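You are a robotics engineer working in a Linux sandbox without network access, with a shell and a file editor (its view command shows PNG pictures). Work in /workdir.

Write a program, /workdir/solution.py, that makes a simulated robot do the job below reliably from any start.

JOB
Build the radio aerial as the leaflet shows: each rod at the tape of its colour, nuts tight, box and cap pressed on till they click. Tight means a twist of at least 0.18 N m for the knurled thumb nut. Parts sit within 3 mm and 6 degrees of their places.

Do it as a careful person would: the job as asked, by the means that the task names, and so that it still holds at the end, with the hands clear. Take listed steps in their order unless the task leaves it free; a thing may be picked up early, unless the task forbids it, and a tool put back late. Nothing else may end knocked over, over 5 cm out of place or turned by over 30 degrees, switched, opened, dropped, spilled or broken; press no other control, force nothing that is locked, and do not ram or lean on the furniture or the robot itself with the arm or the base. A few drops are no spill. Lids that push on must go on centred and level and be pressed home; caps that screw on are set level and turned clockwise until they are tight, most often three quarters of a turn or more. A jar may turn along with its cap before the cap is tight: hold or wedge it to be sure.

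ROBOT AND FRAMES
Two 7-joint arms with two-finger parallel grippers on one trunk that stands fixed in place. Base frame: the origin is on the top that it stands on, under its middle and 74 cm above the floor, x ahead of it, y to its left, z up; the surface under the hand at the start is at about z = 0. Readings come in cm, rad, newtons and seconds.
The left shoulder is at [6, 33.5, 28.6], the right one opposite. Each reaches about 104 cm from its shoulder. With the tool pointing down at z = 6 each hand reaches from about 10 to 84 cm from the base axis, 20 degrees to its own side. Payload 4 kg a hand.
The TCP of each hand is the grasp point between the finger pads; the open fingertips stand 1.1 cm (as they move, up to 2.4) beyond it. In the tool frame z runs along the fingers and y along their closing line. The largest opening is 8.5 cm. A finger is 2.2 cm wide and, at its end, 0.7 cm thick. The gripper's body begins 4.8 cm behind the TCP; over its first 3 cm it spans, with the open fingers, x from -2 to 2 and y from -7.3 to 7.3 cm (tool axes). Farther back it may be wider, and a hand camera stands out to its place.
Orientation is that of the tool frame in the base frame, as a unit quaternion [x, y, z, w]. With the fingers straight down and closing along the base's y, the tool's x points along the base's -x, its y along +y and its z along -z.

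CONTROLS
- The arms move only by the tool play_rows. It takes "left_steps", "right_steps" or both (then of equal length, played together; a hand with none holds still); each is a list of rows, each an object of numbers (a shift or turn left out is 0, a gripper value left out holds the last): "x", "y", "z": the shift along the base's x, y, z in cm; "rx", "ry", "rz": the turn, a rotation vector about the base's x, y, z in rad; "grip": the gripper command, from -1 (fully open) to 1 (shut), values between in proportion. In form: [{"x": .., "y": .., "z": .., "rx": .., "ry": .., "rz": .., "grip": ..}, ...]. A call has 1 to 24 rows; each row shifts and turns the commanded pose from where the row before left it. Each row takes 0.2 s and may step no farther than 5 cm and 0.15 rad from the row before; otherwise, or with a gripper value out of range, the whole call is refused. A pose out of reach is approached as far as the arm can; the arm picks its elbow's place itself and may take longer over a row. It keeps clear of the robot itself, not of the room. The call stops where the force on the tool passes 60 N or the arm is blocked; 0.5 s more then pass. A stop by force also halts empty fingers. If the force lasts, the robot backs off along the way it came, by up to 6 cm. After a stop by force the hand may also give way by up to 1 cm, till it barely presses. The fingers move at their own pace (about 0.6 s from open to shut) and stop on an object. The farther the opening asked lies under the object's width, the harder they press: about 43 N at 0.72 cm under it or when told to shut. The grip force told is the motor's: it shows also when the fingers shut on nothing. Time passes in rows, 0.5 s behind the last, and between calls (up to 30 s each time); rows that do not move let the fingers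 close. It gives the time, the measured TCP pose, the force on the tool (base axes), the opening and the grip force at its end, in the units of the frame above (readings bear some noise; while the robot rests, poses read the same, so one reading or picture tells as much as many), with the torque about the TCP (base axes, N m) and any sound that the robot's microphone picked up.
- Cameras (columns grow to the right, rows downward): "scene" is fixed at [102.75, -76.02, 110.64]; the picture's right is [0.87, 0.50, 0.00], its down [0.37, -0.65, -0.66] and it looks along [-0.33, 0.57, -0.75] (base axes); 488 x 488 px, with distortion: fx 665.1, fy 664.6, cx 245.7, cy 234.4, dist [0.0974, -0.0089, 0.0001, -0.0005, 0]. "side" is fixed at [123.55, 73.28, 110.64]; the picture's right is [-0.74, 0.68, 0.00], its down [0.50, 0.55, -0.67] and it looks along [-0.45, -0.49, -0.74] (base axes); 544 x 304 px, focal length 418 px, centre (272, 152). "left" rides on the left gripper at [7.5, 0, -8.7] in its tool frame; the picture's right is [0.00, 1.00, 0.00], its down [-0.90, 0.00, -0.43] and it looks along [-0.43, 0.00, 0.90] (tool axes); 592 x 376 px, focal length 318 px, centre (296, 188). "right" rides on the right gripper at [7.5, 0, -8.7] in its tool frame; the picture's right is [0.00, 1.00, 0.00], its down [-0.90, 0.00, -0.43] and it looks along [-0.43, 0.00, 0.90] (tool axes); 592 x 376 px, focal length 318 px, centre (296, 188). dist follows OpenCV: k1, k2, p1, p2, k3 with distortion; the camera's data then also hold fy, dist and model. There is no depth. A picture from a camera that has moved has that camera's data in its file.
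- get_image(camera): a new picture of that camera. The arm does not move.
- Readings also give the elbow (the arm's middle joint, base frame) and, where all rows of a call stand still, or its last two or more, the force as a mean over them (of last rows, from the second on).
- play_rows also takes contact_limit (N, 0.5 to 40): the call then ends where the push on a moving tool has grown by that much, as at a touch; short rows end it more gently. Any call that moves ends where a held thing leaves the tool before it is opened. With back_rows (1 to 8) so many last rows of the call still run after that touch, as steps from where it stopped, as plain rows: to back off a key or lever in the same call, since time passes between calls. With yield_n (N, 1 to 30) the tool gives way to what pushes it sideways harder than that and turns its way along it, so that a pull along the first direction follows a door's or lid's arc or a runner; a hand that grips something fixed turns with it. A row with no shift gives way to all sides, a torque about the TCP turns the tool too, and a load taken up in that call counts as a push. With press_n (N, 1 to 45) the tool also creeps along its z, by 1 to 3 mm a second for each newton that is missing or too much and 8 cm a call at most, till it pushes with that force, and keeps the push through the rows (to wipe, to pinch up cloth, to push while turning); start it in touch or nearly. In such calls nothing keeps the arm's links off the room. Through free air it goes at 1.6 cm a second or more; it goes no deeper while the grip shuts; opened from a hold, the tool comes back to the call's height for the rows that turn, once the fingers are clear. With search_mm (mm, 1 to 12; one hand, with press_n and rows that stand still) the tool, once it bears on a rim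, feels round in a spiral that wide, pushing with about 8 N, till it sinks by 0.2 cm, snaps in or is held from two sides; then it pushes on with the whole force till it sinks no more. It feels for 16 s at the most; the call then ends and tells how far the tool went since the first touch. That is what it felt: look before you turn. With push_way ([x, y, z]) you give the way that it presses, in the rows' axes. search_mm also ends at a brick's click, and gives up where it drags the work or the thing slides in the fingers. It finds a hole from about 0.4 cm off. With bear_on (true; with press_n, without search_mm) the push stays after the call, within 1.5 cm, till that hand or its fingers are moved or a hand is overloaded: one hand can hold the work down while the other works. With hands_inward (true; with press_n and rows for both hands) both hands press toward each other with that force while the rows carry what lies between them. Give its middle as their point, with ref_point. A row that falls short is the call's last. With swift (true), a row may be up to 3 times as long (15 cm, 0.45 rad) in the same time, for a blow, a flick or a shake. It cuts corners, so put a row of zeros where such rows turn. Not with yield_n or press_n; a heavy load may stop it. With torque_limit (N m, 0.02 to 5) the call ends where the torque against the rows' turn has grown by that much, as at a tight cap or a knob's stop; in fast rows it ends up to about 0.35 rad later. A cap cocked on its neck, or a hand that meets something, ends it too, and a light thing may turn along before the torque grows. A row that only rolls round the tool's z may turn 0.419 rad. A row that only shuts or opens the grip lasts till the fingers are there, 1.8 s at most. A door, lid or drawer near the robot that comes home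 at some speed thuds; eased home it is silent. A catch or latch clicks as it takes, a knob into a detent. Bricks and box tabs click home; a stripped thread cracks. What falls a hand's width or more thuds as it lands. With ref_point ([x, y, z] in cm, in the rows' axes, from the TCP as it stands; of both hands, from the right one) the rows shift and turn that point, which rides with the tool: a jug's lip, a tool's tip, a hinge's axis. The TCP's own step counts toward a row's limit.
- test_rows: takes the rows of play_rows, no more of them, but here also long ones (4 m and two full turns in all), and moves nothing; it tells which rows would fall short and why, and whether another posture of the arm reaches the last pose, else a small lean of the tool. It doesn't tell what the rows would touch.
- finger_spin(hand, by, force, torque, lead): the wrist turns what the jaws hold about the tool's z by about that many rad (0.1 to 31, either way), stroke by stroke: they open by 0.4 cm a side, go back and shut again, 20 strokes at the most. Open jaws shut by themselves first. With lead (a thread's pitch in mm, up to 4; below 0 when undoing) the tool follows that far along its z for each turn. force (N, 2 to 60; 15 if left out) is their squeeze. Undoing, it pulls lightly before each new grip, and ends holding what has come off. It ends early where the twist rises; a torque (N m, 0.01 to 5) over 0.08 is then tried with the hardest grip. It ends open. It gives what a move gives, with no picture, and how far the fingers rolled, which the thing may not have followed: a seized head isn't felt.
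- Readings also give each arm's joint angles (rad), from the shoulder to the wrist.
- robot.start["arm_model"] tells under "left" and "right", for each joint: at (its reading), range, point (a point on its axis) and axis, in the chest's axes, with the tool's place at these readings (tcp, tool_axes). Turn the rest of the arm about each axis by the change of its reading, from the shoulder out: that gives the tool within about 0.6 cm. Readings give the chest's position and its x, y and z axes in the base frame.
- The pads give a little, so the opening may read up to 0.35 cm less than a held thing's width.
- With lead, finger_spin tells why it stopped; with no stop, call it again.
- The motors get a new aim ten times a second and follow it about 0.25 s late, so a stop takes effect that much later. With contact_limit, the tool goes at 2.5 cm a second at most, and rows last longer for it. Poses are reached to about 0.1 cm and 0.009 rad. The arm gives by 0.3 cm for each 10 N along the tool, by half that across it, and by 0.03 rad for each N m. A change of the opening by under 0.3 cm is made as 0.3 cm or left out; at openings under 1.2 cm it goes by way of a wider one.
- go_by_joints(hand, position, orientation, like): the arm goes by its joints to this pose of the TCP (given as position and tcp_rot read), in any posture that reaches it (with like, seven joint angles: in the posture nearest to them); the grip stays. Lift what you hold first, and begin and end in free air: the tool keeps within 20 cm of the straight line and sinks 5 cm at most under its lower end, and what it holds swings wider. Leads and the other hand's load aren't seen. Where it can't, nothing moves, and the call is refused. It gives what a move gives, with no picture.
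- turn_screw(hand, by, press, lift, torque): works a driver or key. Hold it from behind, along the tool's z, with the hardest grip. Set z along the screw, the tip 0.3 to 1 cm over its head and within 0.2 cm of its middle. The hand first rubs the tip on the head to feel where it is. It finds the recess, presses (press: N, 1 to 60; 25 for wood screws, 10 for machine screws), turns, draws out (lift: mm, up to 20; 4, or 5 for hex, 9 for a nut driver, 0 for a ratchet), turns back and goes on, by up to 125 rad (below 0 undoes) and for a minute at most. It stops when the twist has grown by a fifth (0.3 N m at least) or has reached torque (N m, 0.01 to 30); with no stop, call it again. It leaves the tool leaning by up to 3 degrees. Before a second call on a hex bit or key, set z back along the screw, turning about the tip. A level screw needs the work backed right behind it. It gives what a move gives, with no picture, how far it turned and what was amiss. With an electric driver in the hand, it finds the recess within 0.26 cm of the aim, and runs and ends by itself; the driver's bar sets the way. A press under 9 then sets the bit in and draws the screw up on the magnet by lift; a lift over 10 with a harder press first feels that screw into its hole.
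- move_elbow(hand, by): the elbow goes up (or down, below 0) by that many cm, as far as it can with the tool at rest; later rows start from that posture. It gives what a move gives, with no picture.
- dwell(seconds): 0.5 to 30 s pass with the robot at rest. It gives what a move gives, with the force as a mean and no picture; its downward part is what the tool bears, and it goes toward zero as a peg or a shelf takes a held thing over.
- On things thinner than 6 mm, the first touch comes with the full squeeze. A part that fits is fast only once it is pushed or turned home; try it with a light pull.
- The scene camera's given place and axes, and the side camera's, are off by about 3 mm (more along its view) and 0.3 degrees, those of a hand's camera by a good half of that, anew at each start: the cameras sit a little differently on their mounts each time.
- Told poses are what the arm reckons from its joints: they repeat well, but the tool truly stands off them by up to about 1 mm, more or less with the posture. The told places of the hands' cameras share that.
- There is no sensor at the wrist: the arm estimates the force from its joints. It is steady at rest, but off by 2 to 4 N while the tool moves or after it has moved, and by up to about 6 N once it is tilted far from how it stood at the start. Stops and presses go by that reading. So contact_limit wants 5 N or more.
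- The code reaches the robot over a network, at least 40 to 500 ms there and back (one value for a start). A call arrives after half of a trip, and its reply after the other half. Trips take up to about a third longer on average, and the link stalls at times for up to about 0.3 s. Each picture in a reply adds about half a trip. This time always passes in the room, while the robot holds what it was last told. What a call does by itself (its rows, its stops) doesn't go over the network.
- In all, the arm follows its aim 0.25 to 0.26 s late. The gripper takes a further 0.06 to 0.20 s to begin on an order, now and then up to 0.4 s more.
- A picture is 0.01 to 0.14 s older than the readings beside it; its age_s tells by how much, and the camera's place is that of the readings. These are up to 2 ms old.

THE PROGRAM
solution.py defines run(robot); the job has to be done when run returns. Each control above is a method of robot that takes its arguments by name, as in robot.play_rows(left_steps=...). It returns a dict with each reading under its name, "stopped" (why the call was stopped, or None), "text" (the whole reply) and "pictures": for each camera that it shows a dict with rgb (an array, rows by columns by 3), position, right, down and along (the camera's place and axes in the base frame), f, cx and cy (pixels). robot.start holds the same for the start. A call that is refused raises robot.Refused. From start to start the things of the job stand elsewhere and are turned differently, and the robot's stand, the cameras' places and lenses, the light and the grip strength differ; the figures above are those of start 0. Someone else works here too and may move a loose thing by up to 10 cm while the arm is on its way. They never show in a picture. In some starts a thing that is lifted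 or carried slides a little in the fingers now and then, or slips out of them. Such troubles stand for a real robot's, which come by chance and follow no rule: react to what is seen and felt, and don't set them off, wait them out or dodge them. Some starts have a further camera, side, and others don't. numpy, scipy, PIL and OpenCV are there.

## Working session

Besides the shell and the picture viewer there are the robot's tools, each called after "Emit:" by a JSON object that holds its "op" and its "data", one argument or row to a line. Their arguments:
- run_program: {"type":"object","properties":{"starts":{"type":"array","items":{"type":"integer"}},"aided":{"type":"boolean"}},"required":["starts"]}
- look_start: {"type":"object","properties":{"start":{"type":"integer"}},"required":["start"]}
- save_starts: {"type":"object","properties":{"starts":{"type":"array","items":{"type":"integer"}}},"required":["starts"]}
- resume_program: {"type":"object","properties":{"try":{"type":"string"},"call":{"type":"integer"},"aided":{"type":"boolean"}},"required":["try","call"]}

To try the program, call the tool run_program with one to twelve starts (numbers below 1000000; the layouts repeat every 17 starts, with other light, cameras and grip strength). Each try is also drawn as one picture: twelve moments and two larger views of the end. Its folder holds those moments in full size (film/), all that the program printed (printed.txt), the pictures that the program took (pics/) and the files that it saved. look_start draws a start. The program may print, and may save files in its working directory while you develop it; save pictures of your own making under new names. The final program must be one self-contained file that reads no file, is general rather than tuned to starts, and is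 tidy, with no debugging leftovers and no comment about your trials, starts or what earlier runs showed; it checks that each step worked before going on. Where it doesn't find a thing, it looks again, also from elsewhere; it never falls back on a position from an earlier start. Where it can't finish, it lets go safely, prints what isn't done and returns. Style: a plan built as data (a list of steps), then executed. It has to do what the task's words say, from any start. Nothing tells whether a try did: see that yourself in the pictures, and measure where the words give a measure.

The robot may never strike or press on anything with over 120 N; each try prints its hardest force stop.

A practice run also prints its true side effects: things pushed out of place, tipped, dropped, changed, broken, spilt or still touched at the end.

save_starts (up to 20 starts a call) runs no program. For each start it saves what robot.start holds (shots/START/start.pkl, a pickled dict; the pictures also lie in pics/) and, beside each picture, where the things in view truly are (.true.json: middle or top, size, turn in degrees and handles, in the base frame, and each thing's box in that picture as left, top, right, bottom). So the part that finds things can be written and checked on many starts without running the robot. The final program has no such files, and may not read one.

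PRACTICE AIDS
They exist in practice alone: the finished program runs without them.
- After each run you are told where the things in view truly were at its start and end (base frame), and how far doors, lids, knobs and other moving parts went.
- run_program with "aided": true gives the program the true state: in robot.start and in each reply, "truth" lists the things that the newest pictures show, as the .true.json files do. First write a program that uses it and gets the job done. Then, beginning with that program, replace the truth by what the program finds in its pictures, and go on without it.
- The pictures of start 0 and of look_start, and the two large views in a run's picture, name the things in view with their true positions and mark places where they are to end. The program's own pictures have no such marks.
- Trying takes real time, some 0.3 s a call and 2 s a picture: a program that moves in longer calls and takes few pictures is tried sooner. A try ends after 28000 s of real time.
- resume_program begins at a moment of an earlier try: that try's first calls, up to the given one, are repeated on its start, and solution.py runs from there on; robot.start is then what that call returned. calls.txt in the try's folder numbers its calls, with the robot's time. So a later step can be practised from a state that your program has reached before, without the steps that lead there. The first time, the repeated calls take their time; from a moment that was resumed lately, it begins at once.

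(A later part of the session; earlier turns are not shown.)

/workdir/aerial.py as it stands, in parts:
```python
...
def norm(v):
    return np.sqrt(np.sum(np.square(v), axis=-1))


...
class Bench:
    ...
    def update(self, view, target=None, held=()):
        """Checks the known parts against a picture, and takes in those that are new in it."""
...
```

```bash
cd /workdir && sed -n '/def check_grasp/,$p' solution.py
```

```text
    def check_grasp(self, arm, view):
        """Measures how the part sits in the fingers. Gives it as a blind for other things."""
        shape, expected = arm.held.kind.shape, view.tool @ inverse(arm.grasp)
        as_taken = fit(shape, expected, [view], (0.3, 0.02, 0.008, 0.003, 0.006, 0.003), reaches=(6, 4, 3, 2, 2), axes=view.tool)
        starts = [as_taken.pose]
        if as_taken.share < 0.6:
            starts += [at(turn(pitch * view.tool[:3, 1]) @ expected, expected[:3, 3] + view.tool[:3, :3] @ (x, 0, z))
                       for x in (-0.5, 0, 0.5) for z in (-0.4, 0, 0.4, 0.8) for pitch in (-0.25, 0, 0.25)]
        slid = max((fit(shape, T, [view], (0.5, 0.02, 0.3, 0.005, 0.2, 0.005), reaches=(5, 4, 3, 2, 2), axes=view.tool) for T in starts), key=merit)
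        differs = norm(slid.pose[:3, 3] - as_taken.pose[:3, 3]) > 0.25 or angle(slid.pose[:3, 2], as_taken.pose[:3, 2]) > 0.08
        found = slid if differs and slid.share > max(as_taken.share + 0.15, 0.55) else as_taken
        if found.share > 0.35:
            arm.grasp = inverse(found.pose) @ view.tool
        return [(shape, view.tool @ inverse(arm.grasp))]

    def let_go(self, arm, gap=1.0):
        """Opens the fingers and draws them back. Gives the part, at the pose where it was let go."""
        part, arm.held = arm.held, None
        part.pose = arm.tool @ inverse(arm.grasp)
        arm.set_opening(arm.opening + gap)
        return part

    def put_down(self, arm, goal):
        self.travel(arm, shift(z=CARRY) @ goal @ arm.grasp)
        view = arm.look()
        self.bench.update(view, held=self.check_grasp(arm, view))
        if self.bench.room(arm.held.kind.shape, goal, self.bench.cloud(fixed=False))[0] < 0.8:
            raise Trouble("the place to set the part down is taken")
        arm.glide(shift(z=1.5) @ goal @ arm.grasp)
        arm.creep(shift(z=-0.25) @ goal @ arm.grasp, 0.2)
        part = self.let_go(arm)
        part.pose, part.seen_from = at(goal, (*part.place[:2], goal[2, 3])), 21
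        self.bench.loose.append(part)
        arm.back_off(STAND_OFF)

    def sweep_out(self, planner):
        """Slides a hemmed-in part out into the open, another way each time. Tells whether there was a way to."""
        part = planner.part
        for sweeps in (planner.pushes, planner.drags)[::1 if part.failures % 2 else -1]:
            for sweep in reversed(list(itertools.islice(sweeps(), 1 + part.failures // 2))):
                arm, T, end = sweep.arm, sweep.start, shift(*sweep.slide) @ sweep.start
                self.use(arm)
                arm.set_opening(0)
                if self.can_go(arm, [backed_off(T, STAND_OFF), T, end]):
                    self.travel(arm, backed_off(T, STAND_OFF))
                    if arm.creep(T, 0.3) < 0.8:
                        if sweep.on_top:
                            arm.drag(sweep.slide)
                        else:
                            arm.creep(end, 0.25)
                        part.pose = shift(*(arm.tool - T)[:2, 3]) @ part.pose
                    arm.back_off(4.5)
                    part.failures, part.seen_from = part.failures + 1, CLOSE + 1
                    return True
        return False

    # ---- mounting

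    def seat(self, step, near):
        """The part's pose on its seat, turned as nearly as may be like the pose near."""
        T = self.bench.boom @ step.pose
        for below, local in self.bench.mounted.items():
            if step.kind.name == "rod" and below.kind is SADDLE and below.seat[0] == step.seat[0]:
                T = at(self.bench.boom @ local, T[:3, 3])
        if step.kind.round:
            return at(turn(swing(near[:3, 2], T[:3, 2])) @ near, T[:3, 3])
        return min((T @ twin for twin in step.kind.twins()), key=lambda T: norm(rotvec(T @ inverse(near))))

    def thread_on(self, arm, step, goal):
        """Lowers the held part over its post. At a touch it backs off, measures again and tries a little to the side."""
        height = step.rise + 1.3
        self.travel(arm, shift(z=height) @ self.seat(step, goal) @ arm.grasp)
        for attempt, nudge in enumerate(NUDGES):
            view = arm.look()
            if not self.bench.track_boom(view, self.check_grasp(arm, view)):
                raise Trouble("the boom is not where it was")
            seated = self.seat(step, goal) @ arm.grasp
            if tilt(seated @ DOWN) > 0.55:
                raise Trouble(f"the {step.kind.name} has turned in the fingers")
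            seated = shift(*(seated[:3, :2] @ nudge * (1, 1, 0))) @ seated
            above = lambda: arm.tool[2, 3] - seated[2, 3]
            for level in (height - 0.3, height - 0.7, height - 1.0):
                if level > step.rise + 0.2 or level == height - 0.3:
                    arm.creep(shift(z=level) @ seated, 0.2)
            if attempt and norm((arm.tool - seated)[:2, 3]) > 0.6:
                raise Trouble("the hand does not get over the post")
            if above() > step.rise - 0.4:
                arm.creep(shift(z=max(step.rise - 0.5, step.short)) @ seated, 0.1)
            for _ in range(3):
                before = above()
                if step.short + 0.15 < before < step.rise - 0.3:
                    arm.creep(shift(z=step.short) @ seated, 0.2)
                if above() > before - 0.15:
                    break
            if above() < step.short + 0.22 or (above() < step.short + 0.7 and attempt and self.is_threaded(arm, step, goal)):
                return
            height = above() + 1.0
            arm.glide(shift(z=1.0) @ arm.tool, 0.5)
        raise Trouble(f"the {step.kind.name} does not go on")

    def is_threaded(self, arm, step, goal):
        """Whether a part that the hand can't lower any more is well down its post, as it is if it has slid in the fingers."""
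        local = self.measure_seated(arm, step, goal)
        return local is not None and local[2, 3] < step.seat[1] + min(step.short + 0.45, step.rise - 0.35)

    def measure_seated(self, arm, step, expected):
        """Looks at a part on its post, and gives its pose in the boom's frame, or None if it isn't there."""
        view = arm.look()
        self.bench.track_boom(view)
        seat, blinds = self.seat(step, expected), self.bench.aerial(without=step)
        fits = [fit(step.kind.shape, shift(z=z) @ seat, [view], (0.03, 0.03, 0.5, 0.01, 0.01, 0.06), blinds, (4, 3, 2, 2))
                for z in (0, 0.3, 0.6, 0.9)]
        found = max(fits, key=merit)
        return inverse(self.bench.boom) @ found.pose if found.share > 0.4 else None

    def go_over(self, place, opening, twist):
        """Brings a hand, pointing straight down, to this place. Gives the arm."""
        for arm in sorted(self.arms, key=lambda arm: arm is not self.active):
            stances = [arm.stance(at(turn(a * Z) @ DOWN, place)) for a in np.arange(12) * np.pi / 6]
            middle = np.mean([stance[6] for stance in stances])
            for stance in sorted(stances, key=lambda stance: abs(stance[6] - arm.now()[6] - twist)):
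                T = tool_at(stance)
                if abs(stance[6] - middle) < 1.7 and arm.reaches(T):
                    self.use(arm)
                    arm.set_opening(opening)
                    if self.can_go(arm, [T]):
                        self.travel(arm, T)
                        return arm
        raise Trouble("no hand gets over the place")

    def look_over(self, step, opening):
        """Brings a hand over a mounted part and measures it. Gives the arm, and the part's pose in the boom's frame."""
        expected = self.bench.boom @ self.bench.mounted[step]
        for twist in (0, 1.2, -1.2):
            arm = self.go_over(expected[:3, 3] + (step.kind.size[2] / 2 + 6) * Z, opening, twist)
            local = self.measure_seated(arm, step, expected)
            if local is not None:
                return arm, local
        del self.bench.mounted[step]
        raise Trouble(f"the {step.kind.name} is not on its post")

    def screw(self, step):
        """Runs the nut down and tightens it."""
        arm, local = self.look_over(step, 4.0)
        grip = (NUT.hold - NUT.depths[0] + fingertip(NUT.size[0])) * Z
        T = at(turn(swing(arm.tool[:3, 2], -Z)) @ arm.tool, apply(self.bench.boom, (step.seat[0], 0, local[2, 3])) + grip)
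        for level in (1.5, 0.4, 0):
            arm.creep(shift(z=level) @ T, 0.4)
        for _ in range(5):
            stopped = arm.call("finger_spin", hand=arm.name, by=31.0, torque=TIGHT, lead=1.0)
            if stopped:
                break
        arm.set_opening(4.0)
        arm.back_off(4.5)
        if "twist" not in (stopped or "") or self.look_over(step, 4.0)[1][2, 3] > step.seat[1] + 0.25:
            raise Trouble("the nut does not tighten")

    def press(self, arm, forces, further=0):
        """Presses down with growing force, and at last so many small steps further, till a click is heard."""
        down = [0, 0, -1]
        for force in forces:
            if not arm.clicked:
                arm.play([{}] * 6, press_n=force, push_way=down)
        if further and not arm.clicked:
            arm.play([{"z": -0.1}] * further)
        arm.play([{}] * 7, press_n=5, push_way=down)

    def snap(self, step):
        """Presses a part home with the shut fingertips."""
        if self.active.clicked:
            return
        arm, _ = self.look_over(step, 4.0)
        top = apply(self.bench.boom, (step.seat[0], 0, step.kind.shape.bounds[1][2] + step.seat[1]))
        T = at(turn(swing(arm.tool[:3, 2], -Z)) @ arm.tool, top + fingertip(0) * Z)
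        arm.set_opening(0)
        arm.glide(shift(z=2) @ T)
        arm.creep(T, 0.2)
        self.press(arm, (25, 35, 45), further=5)
        arm.back_off(3.5)
        if not arm.clicked:
            raise Trouble(f"the {step.kind.name} does not click")

    def check(self, step):
        """Makes sure that a part has sunk down to its seat."""
        local = self.measure_seated(self.active, step, self.bench.boom @ self.bench.mounted[step])
        if local is None or local[2, 3] > step.seat[1] + 0.3:
            _, local = self.look_over(step, 4.0)
        if local[2, 3] > step.seat[1] + 0.3:
            del self.bench.mounted[step]
            self.bench.loose.append(Part(step.kind, self.bench.boom @ local, 21))
            raise Trouble(f"the {step.kind.name} does not sit as it should")
        self.bench.mounted[step] = at(flattened(step.kind, local), step.pose[:3, 3])

    def mount(self, arm, step, goal):
        """Sets the held part on its post, and presses it if it snaps on."""
        self.thread_on(arm, step, goal)
        if step.finish == "snap":
            arm.set_opening(0)
            self.press(arm, (14, 20, 26))
        part = self.let_go(arm)
        self.bench.mounted[step] = inverse(self.bench.boom) @ self.seat(step, part.pose)
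        arm.back_off(4.5)

    # ---- a whole step

    def advance(self, part, step):
        """Makes one move: the part to its seat or to a better place, or a neighbour out of its way."""
        seat = shift(z=step.short) @ self.bench.boom @ step.pose
        self.inspect(part, seat)
        planner = Planner(self.bench, self.arms, self.active, part)
        move = self.choose(planner, planner.first_moves(seat))
        if move is None and part.failures:
            move = self.choose(planner, planner.moves_aside())
        if move is None and part.failures and self.sweep_out(planner):
            return
        others = [other for other in self.bench.loose if other is not part and norm(other.place - part.place) < 9]
        if move is None and others and part.failures:
            part = min(others, key=lambda other: norm(other.place - part.place))
            self.inspect(part, part.pose)
            planner = Planner(self.bench, self.arms, self.active, part)
            move = self.choose(planner, planner.moves_aside())
        if move is None:
            raise Trouble(f"no hand can take the {part.kind.name}")
        self.pick(part, move)
        if move.final:
            self.mount(move.arm, step, move.goal)
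        else:
            self.put_down(move.arm, move.goal)

    def recover(self):
        """Gets the working hand free, and sets down what it holds."""
        arm = self.active
        if arm.tool[2, 3] < 12.5:
            arm.rise(min(5, 13 - arm.tool[2, 3]))
        if arm.held:
            planner = Planner(self.bench, [arm], arm, arm.held)
            for goal in itertools.islice(planner.resting_places(arm), 12):
                if self.can_go(arm, [shift(z=5) @ goal @ arm.grasp, goal @ arm.grasp]):
                    return self.put_down(arm, goal)
            raise Trouble(f"there is no place to set the {arm.held.kind.name} down")
        if arm.contorted:
            self.park(arm)

    def do(self, step):
        part, last_seen, trouble = None, None, None
        for arm in self.arms:
            arm.clicked = False
        for _ in range(TRIES):
            try:
                if trouble:
                    self.recover()
                if step in self.bench.mounted:
                    return getattr(self, step.finish)(step)
                if trouble or part not in self.bench.loose:
                    before, part = part, self.find(step.kind, last_seen)
                    if before is not None and norm(part.place - before.place) < 2:
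                        part.failures = max(part.failures, before.failures)
                trouble = None
                self.advance(part, step)
            except (Trouble, self.robot.Refused) as error:
                print(f"{step.name.capitalize()}: {error}.")
                trouble = error
                if part is not None:
                    part.failures, part.seen_from = part.failures + 1, CLOSE + 1
                    last_seen = part.place if part in self.bench.loose else self.active.tool[:3, 3]
        raise LookupError(str(trouble or f"the {step.kind.name} does not get nearer to its place"))

    def withdraw(self):
        """Sets down what is held and takes both hands clear of the aerial."""
        for act in (self.recover, lambda: self.use(None)):
            try:
                act()
            except (Trouble, self.robot.Refused) as error:
                print(f"While withdrawing: {error}.")


def run(robot):
    builder, plan, done = Builder(robot), [], 0
    try:
        plan = make_plan(builder.find_bench())
        for step in plan:
            builder.do(step)
            done += 1
        print("The aerial is built.")
    except Exception as error:      # whatever went wrong, the hands must let go safely
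        print(f"Not done ({error}): {', '.join(step.name for step in plan[done:]) or 'the whole job'}.")
    if builder.bench is not None:
        builder.withdraw()
```

```bash
cd /workdir && f=$(ls -t runs/*/log.txt | head -3); for g in $f; do echo $g; grep -i -E "twist|N m|click" $g | cut -c1-330 | tail -8; done; python3 - <<'E'
import ast,re,collections
src=open('/workdir/solution.py').read()
t=ast.parse(src)
names=collections.Counter(re.findall(r'[A-Za-z_]\w*',src))
for n in ast.walk(t):
    if isinstance(n,(ast.FunctionDef,ast.ClassDef)) and names[n.name]<2: print('unused def',n.name)
    if isinstance(n,ast.Name) and isinstance(n.ctx,ast.Store) and names[n.id]<2: print('unused name',n.id,n.lineno)
    if isinstance(n,ast.alias) and names[(n.asname or n.name)]<2: print('unused import',n.name)
print([l.strip()[:110] for l in src.splitlines() if re.search(r'\bprint\(|open\(|truth|pickle|imwrite|imread|np\.load|np\.save',l)])
print([l.strip()[:140] for l in src.splitlines() if re.search(r'#.*\b(start \d|run \d|trial|earlier|debug|TODO)',l,re.I)])
E
```

```text
runs/036_start76/log.txt
runs/036_start1045/log.txt
runs/036_start1033/log.txt
unused def run
['print(f"{step.name.capitalize()}: {error}.")', 'print(f"While withdrawing: {error}.")', 'print("The aerial is built.")', 'print(f"Not done ({error}): {\', \'.join(step.name for step in plan[done:]) or \'the whole job\'}.")']
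[]
```

```bash
cd /workdir && grep -l -i "finger_spin" runs/*/log.txt runs/*/printed.txt 2>/dev/null | tail -8; echo; grep -h -i -E "finger_spin|twist" runs/*/log.txt runs/*/printed.txt 2>/dev/null | cut -c1-420 | tail -14; echo; grep -n -A22 "def call" solution.py; sed -n 305,320p runs/039_start105/calls.txt; tail -5 runs/039_start105/calls.txt
```

```text
runs/006_start0/printed.txt
runs/008_start0/printed.txt

finger_spin t 212.4 [58.0, -8.99, 9.39] [-0.42, 0.907, -0.002, 0.003] F [-0.3, -0.1, -0.3] T [-0.11, 0.03, -0.05] w 4.08 0.1 q [0.754, 0.874, 0.618, 1.346, -0.524, 1.077, -2.337]  
finger_spin t 285.1 [57.98, -9.13, 9.36] [-0.168, 0.986, 0.005, 0.003] F [-1.4, -0.4, 0.6] T [0.19, -0.28, -0.01] w 4.08 0.0 q [0.784, 0.894, 0.702, 1.351, -0.607, 1.107, -2.803]  
finger_spin t 322.0 [57.98, -9.14, 9.31] [0.976, -0.217, 0.003, -0.004] F [-1.1, 1.6, 1.0] T [-0.31, -0.17, -0.07] w 4.0 0.1 q [0.489, 0.813, 0.117, 1.339, -0.108, 0.986, -0.787] STOP the twist at the wrist rose to the torque asked for
     ['fingers rolled: 3.543', 'strokes: 4', 'stopped: the twist at the wrist rose to the torque asked for']
finger_spin t 334.3 [57.99, -9.13, 9.31] [0.971, -0.238, 0.003, -0.003] F [-1.5, 0.0, -0.1] T [0.04, -0.26, 0.04] w 3.93 0.0 q [0.497, 0.815, 0.131, 1.339, -0.115, 0.988, -0.827] STOP the twist at the wrist rose to the torque asked for
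     ['fingers rolled: 0.035', 'strokes: 2', 'stopped: the twist at the wrist rose to the torque asked for']
finger_spin t 346.5 [58.03, -9.16, 9.3] [0.964, -0.267, 0.004, -0.002] F [-2.1, -0.1, 0.5] T [0.09, -0.31, 0.11] w 3.93 0.0 q [0.51, 0.815, 0.148, 1.337, -0.126, 0.99, -0.878] STOP the twist at the wrist rose to the torque asked for
     ['fingers rolled: 0.017', 'strokes: 2', 'stopped: the twist at the wrist rose to the torque asked for']
finger_spin t 185.3 [58.04, -9.06, 9.38] [0.877, -0.48, -0.004, -0.002] F [-1.5, -1.7, 0.3] T [0.22, -0.24, 0.14] w 4.05 0.0 q [0.628, 0.84, 0.387, 1.328, -0.342, 1.042, -1.185]  
finger_spin t 203.1 [58.07, -9.1, 9.32] [-0.579, 0.815, 0.002, 0.003] F [-0.4, 1.0, 0.8] T [-0.3, -0.03, -0.13] w 4.05 0.0 q [0.726, 0.867, 0.578, 1.342, -0.501, 1.072, -1.979]  
finger_spin t 220.4 [58.03, -9.11, 9.3] [-0.161, 0.987, 0.002, 0.001] F [-2.0, -0.4, 0.8] T [-0.11, -0.47, -0.14] w 4.05 0.0 q [0.801, 0.906, 0.735, 1.346, -0.63, 1.121, -2.806]  
finger_spin t 244.5 [57.97, -9.04, 9.25] [-0.227, 0.974, -0.001, 0.005] F [-0.2, -0.6, 0.8] T [0.17, 0.17, -0.19] w 4.05 0.1 q [0.789, 0.894, 0.695, 1.353, -0.592, 1.096, -2.697]  
finger_spin t 268.7 [57.97, -9.01, 9.24] [-0.293, 0.956, -0.001, 0.006] F [-2.2, 0.7, 0.7] T [-0.23, -0.25, 0.03] w 3.93 0.0 q [0.771, 0.883, 0.654, 1.354, -0.56, 1.08, -2.583]  
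finger_spin t 293.1 [57.97, -9.04, 9.2] [-0.356, 0.934, -0.003, 0.005] F [-2.0, 0.8, -0.1] T [-0.24, -0.25, -0.12] w 3.93 0.0 q [0.756, 0.876, 0.62, 1.353, -0.527, 1.068, -2.473]  

981:    def call(self, control, **arguments):
982-        reply = getattr(self.robot, control)(**arguments)
983-        self.readings.update(reply)
984-        self.clicked |= any(sound in str(reply.get("heard")) for sound in ("snap", "click"))
985-        return reply["stopped"]
986-
987-    def play(self, rows, **arguments):
988-        """Plays any number of rows, and tells why they were stopped, if they were."""
989-        for first in range(0, len(rows), 24):
990-            stopped = self.call("play_rows", **{self.name + "_steps": rows[first:first + 24]}, **arguments)
991-            if stopped:
992-                return stopped
993-        return None
994-
995-    def set_opening(self, opening):
996-        if opening == 0 or abs(opening - self.opening) > 0.25:
997-            self.play([{"grip": float(np.clip(1 - 2 * opening / WIDEST, -1, 1))}])
998-
999-    def wrist(self, T):
1000-        return T[:3, 3] - WRIST * T[:3, 2] - self.shoulder
1001-
1002-    def stance(self, T, wound=2.75):
1003-        """The stance for a tool pose; of the twists that give it, the one nearest to being so far wound."""
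305 588.4 s play_rows
306 588.7 s get_image
307 591.5 s play_rows
308 592.9 s play_rows
309 593.9 s play_rows
310 658.1 s finger_spin
311 731.4 s finger_spin
312 770.4 s finger_spin
313 772.0 s play_rows
314 772.3 s test_rows
315 775.1 s play_rows
316 775.4 s get_image
317 776.7 s test_rows
318 778.5 s play_rows
319 779.9 s play_rows
320 780.2 s get_image
489 1605.1 s play_rows
490 1607.3 s play_rows
491 1608.9 s play_rows
492 1610.5 s play_rows
493 1614.1 s play_rows
```

```bash
cd /workdir && cat > solution.py <<'E'
import numpy as np

def run(robot):
    state = dict(robot.start)
    def call(name, **a):
        r = getattr(robot, name)(**a); state.update(r); return r
    def go(hand, p, step=3.0, **a):
        d = np.array(p) - np.array(state[hand + "_position"])
        n = max(1, int(np.ceil(np.linalg.norm(d) / step)))
        return call("play_rows", **{hand + "_steps": [dict(zip("xyz", map(float, d / n)))] * n}, **a)
    def grip(hand, w):
        return call("play_rows", **{hand + "_steps": [{"grip": 1 - 2 * w / 8.5}]})
    hand = "right"
    call("go_by_joints", hand=hand, position=[48, -14, 30], orientation=[0, 1, 0, 0])
    for y in (-14, -4, 8, 20):
        grip(hand, 4.0)
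        go(hand, (48, y, 16)); go(hand, (48, y, 11)); go(hand, (48, y, 9.2), 0.5, contact_limit=8)
        r = call("finger_spin", hand=hand, by=2.0, torque=0.2, lead=1.0)
        print("nut", y, np.round(state[hand + "_position"], 2), [l for l in r["text"].splitlines() if "rolled" in l or "stopped" in l])
        grip(hand, 4.0)
        go(hand, (48, y, 16))
    for name, z, w in (("cap", 10.3, 2.3), ("box", 7.9, 4.0)):
        call("go_by_joints", hand=hand, position=[48, 2, 20], orientation=[0.70711, 0.70711, 0, 0] if name == "box" else [0, 1, 0, 0])
        grip(hand, w + 1.6)
        go(hand, (48, 2, 14)); go(hand, (48, 2, z), 0.5, contact_limit=8)
        grip(hand, w - 0.6)
        before = np.array(call("dwell", seconds=0.5)[hand + "_contact_force"])
        for _ in range(2):
            call("play_rows", **{hand + "_steps": [{"z": 0.06}]})
            print(name, "width", state[hand + "_gripper_width"], "z", state[hand + "_position"][2], "pull", np.round(np.array(call("dwell", seconds=0.5)[hand + "_contact_force"]) - before, 1))
        grip(hand, w + 1.6)
        go(hand, (48, 2, 20))
E
```

```text
(no output)
```

Emit:
{"op": "resume_program", "data": {
  "try": "039_start105",
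  "call": 493
}}

```text
start 105: the program ran to its end; ended at 1735 s after 53 calls; force stops 0; side effects: none; picture: runs/040_start105/film.png
truly, at the start (base frame, cm): rod saddle middle [59.5, -17.7, 2.0], turned -168.0 degrees; red-tipped rod middle [48.0, 38.0, 2.6], turned 90.0 degrees; rod saddle middle [58.8, 0.7, 2.0], turned -106.0 degrees; yellow-tipped rod middle [48.0, 28.4, 2.6], turned 90.0 degrees; rod saddle middle [63.8, -36.5, 2.0], turned 171.0 degrees; green-tipped rod middle [48.0, 42.8, 2.6], turned 90.0 degrees; rod saddle middle [33.8, -25.1, 2.0], turned -174.0 degrees; blue-tipped rod middle [48.0, 33.2, 2.6], turned 90.0 degrees; knurled thumb nut middle [57.1, -30.9, 1.6], turned -143.0 degrees; knurled thumb nut middle [54.5, -19.4, 1.6], turned -87.0 degrees; knurled thumb nut middle [44.5, -30.5, 1.6], turned 90.0 degrees; knurled thumb nut middle [37.5, -30.5, 1.6], turned 90.0 degrees; feed box middle [43.0, -36.5, 3.4], turned 90.0 degrees; weather cap middle [50.3, -36.4, 1.9], turned -29.0 degrees; aerial boom middle [48.0, 3.0, 5.3], turned 90.0 degrees; aerial board middle [48.0, 3.0, 2.1], turned 90.0 degrees
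truly, at the end (base frame, cm): rod saddle middle [48.0, 19.9, 4.8], turned -90.0 degrees; red-tipped rod middle [48.0, -14.0, 5.8], turned 87.0 degrees; rod saddle middle [48.0, 8.0, 4.8], turned -90.0 degrees; yellow-tipped rod middle [48.1, -4.0, 5.8], turned 89.0 degrees; rod saddle middle [48.0, -14.0, 4.8], turned 88.0 degrees; green-tipped rod middle [48.0, 8.0, 5.8], turned 90.0 degrees; rod saddle middle [48.0, -4.0, 4.8], turned -91.0 degrees; blue-tipped rod middle [48.0, 19.9, 5.8], turned 90.0 degrees; knurled thumb nut middle [48.0, -14.0, 7.0], turned -168.0 degrees; knurled thumb nut middle [48.1, 20.0, 7.0], turned -102.0 degrees; knurled thumb nut middle [48.0, -4.0, 7.0], turned 62.0 degrees; knurled thumb nut middle [48.0, 8.0, 7.0], turned 80.0 degrees; feed box middle [48.0, 2.0, 6.2], turned 90.0 degrees; weather cap middle [48.0, 2.0, 8.3], turned -31.0 degrees; aerial boom middle [48.0, 3.0, 5.3], turned 90.0 degrees; aerial board middle [48.0, 3.0, 2.1], turned 90.0 degrees
nut -14 [ 48.09 -13.95   9.26] ['fingers rolled: 0.017', 'stopped: the twist at the wrist rose to the torque asked for']
nut -4 [48.   -4.    9.17] ['fingers rolled: 0.035', 'stopped: the twist at the wrist rose to the torque asked for']
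nut 8 [47.87  7.96  9.16] ['fingers rolled: 0.017', 'stopped: the twist at the wrist rose to the torque asked for']
nut 20 [48.05 19.95  9.22] ['fingers rolled: 0.192', 'stopped: the twist at the wrist rose to the torque asked for']
cap width 2.39 z 10.43 pull [ 0.4  0.4 -2.4]
cap width 2.39 z 10.43 pull [ 0.6  0.7 -5.3]
box width 3.61 z 7.79 pull [ 0.2  0.  -0.9]
box width 3.61 z 7.79 pull [ 0.2  0.  -1.1]
```

```bash
cd /workdir && cp versions/v38.py solution.py && cmp solution.py runs/039_start105/solution.py && cmp solution.py runs/038_start98/solution.py && echo "final file restored, identical to the one tried"
```

```text
final file restored, identical to the one tried
```

```bash
cd /workdir && cmp solution.py runs/039_start109/solution.py && echo "solution.py is the file that was tried" && for d in $(ls -d runs/038_* runs/039_* | sort -t t -k3 -n); do echo "$d: $(tr '\n' '|' < $d/printed.txt)"; done
```

```text
solution.py is the file that was tried
runs/038_start98: Saddle at the green tape: the fingers did not close on the saddle as they should.|Saddle at the green tape: the saddle is not where it was.|The aerial is built.|
runs/038_start99: Yellow rod: the rod lies otherwise than it seemed.|The aerial is built.|
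runs/038_start100: Saddle at the yellow tape: the saddle slipped out of the fingers.|Saddle at the yellow tape: the saddle slipped out of the fingers.|Yellow rod: the rod lies otherwise than it seemed.|Green rod: the rod slipped out of the fingers.|The aerial is built.|
runs/038_start101: Thumb nut on the blue rod: the hand does not get over the post.|The aerial is built.|
runs/038_start102: The aerial is built.|
runs/038_start103: The aerial is built.|
runs/039_start104: Saddle at the yellow tape: the saddle slipped out of the fingers.|The aerial is built.|
runs/039_start105: Saddle at the red tape: the saddle lies otherwise than it seemed.|Saddle at the green tape: the saddle slipped out of the fingers.|Yellow rod: the rod slipped out of the fingers.|Thumb nut on the green rod: the fingers did not close on the nut as they should.|Thumb nut on the green rod: the nut is not where it was.|The aerial is built.|
runs/039_start106: Yellow rod: the rod lies otherwise than it seemed.|Green rod: the rod slipped out of the fingers.|The aerial is built.|
runs/039_start107: The aerial is built.|
runs/039_start108: Thumb nut on the green rod: the nut slipped out of the fingers.|The aerial is built.|
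runs/039_start109: Saddle at the blue tape: the saddle is not where it was.|The aerial is built.|
```

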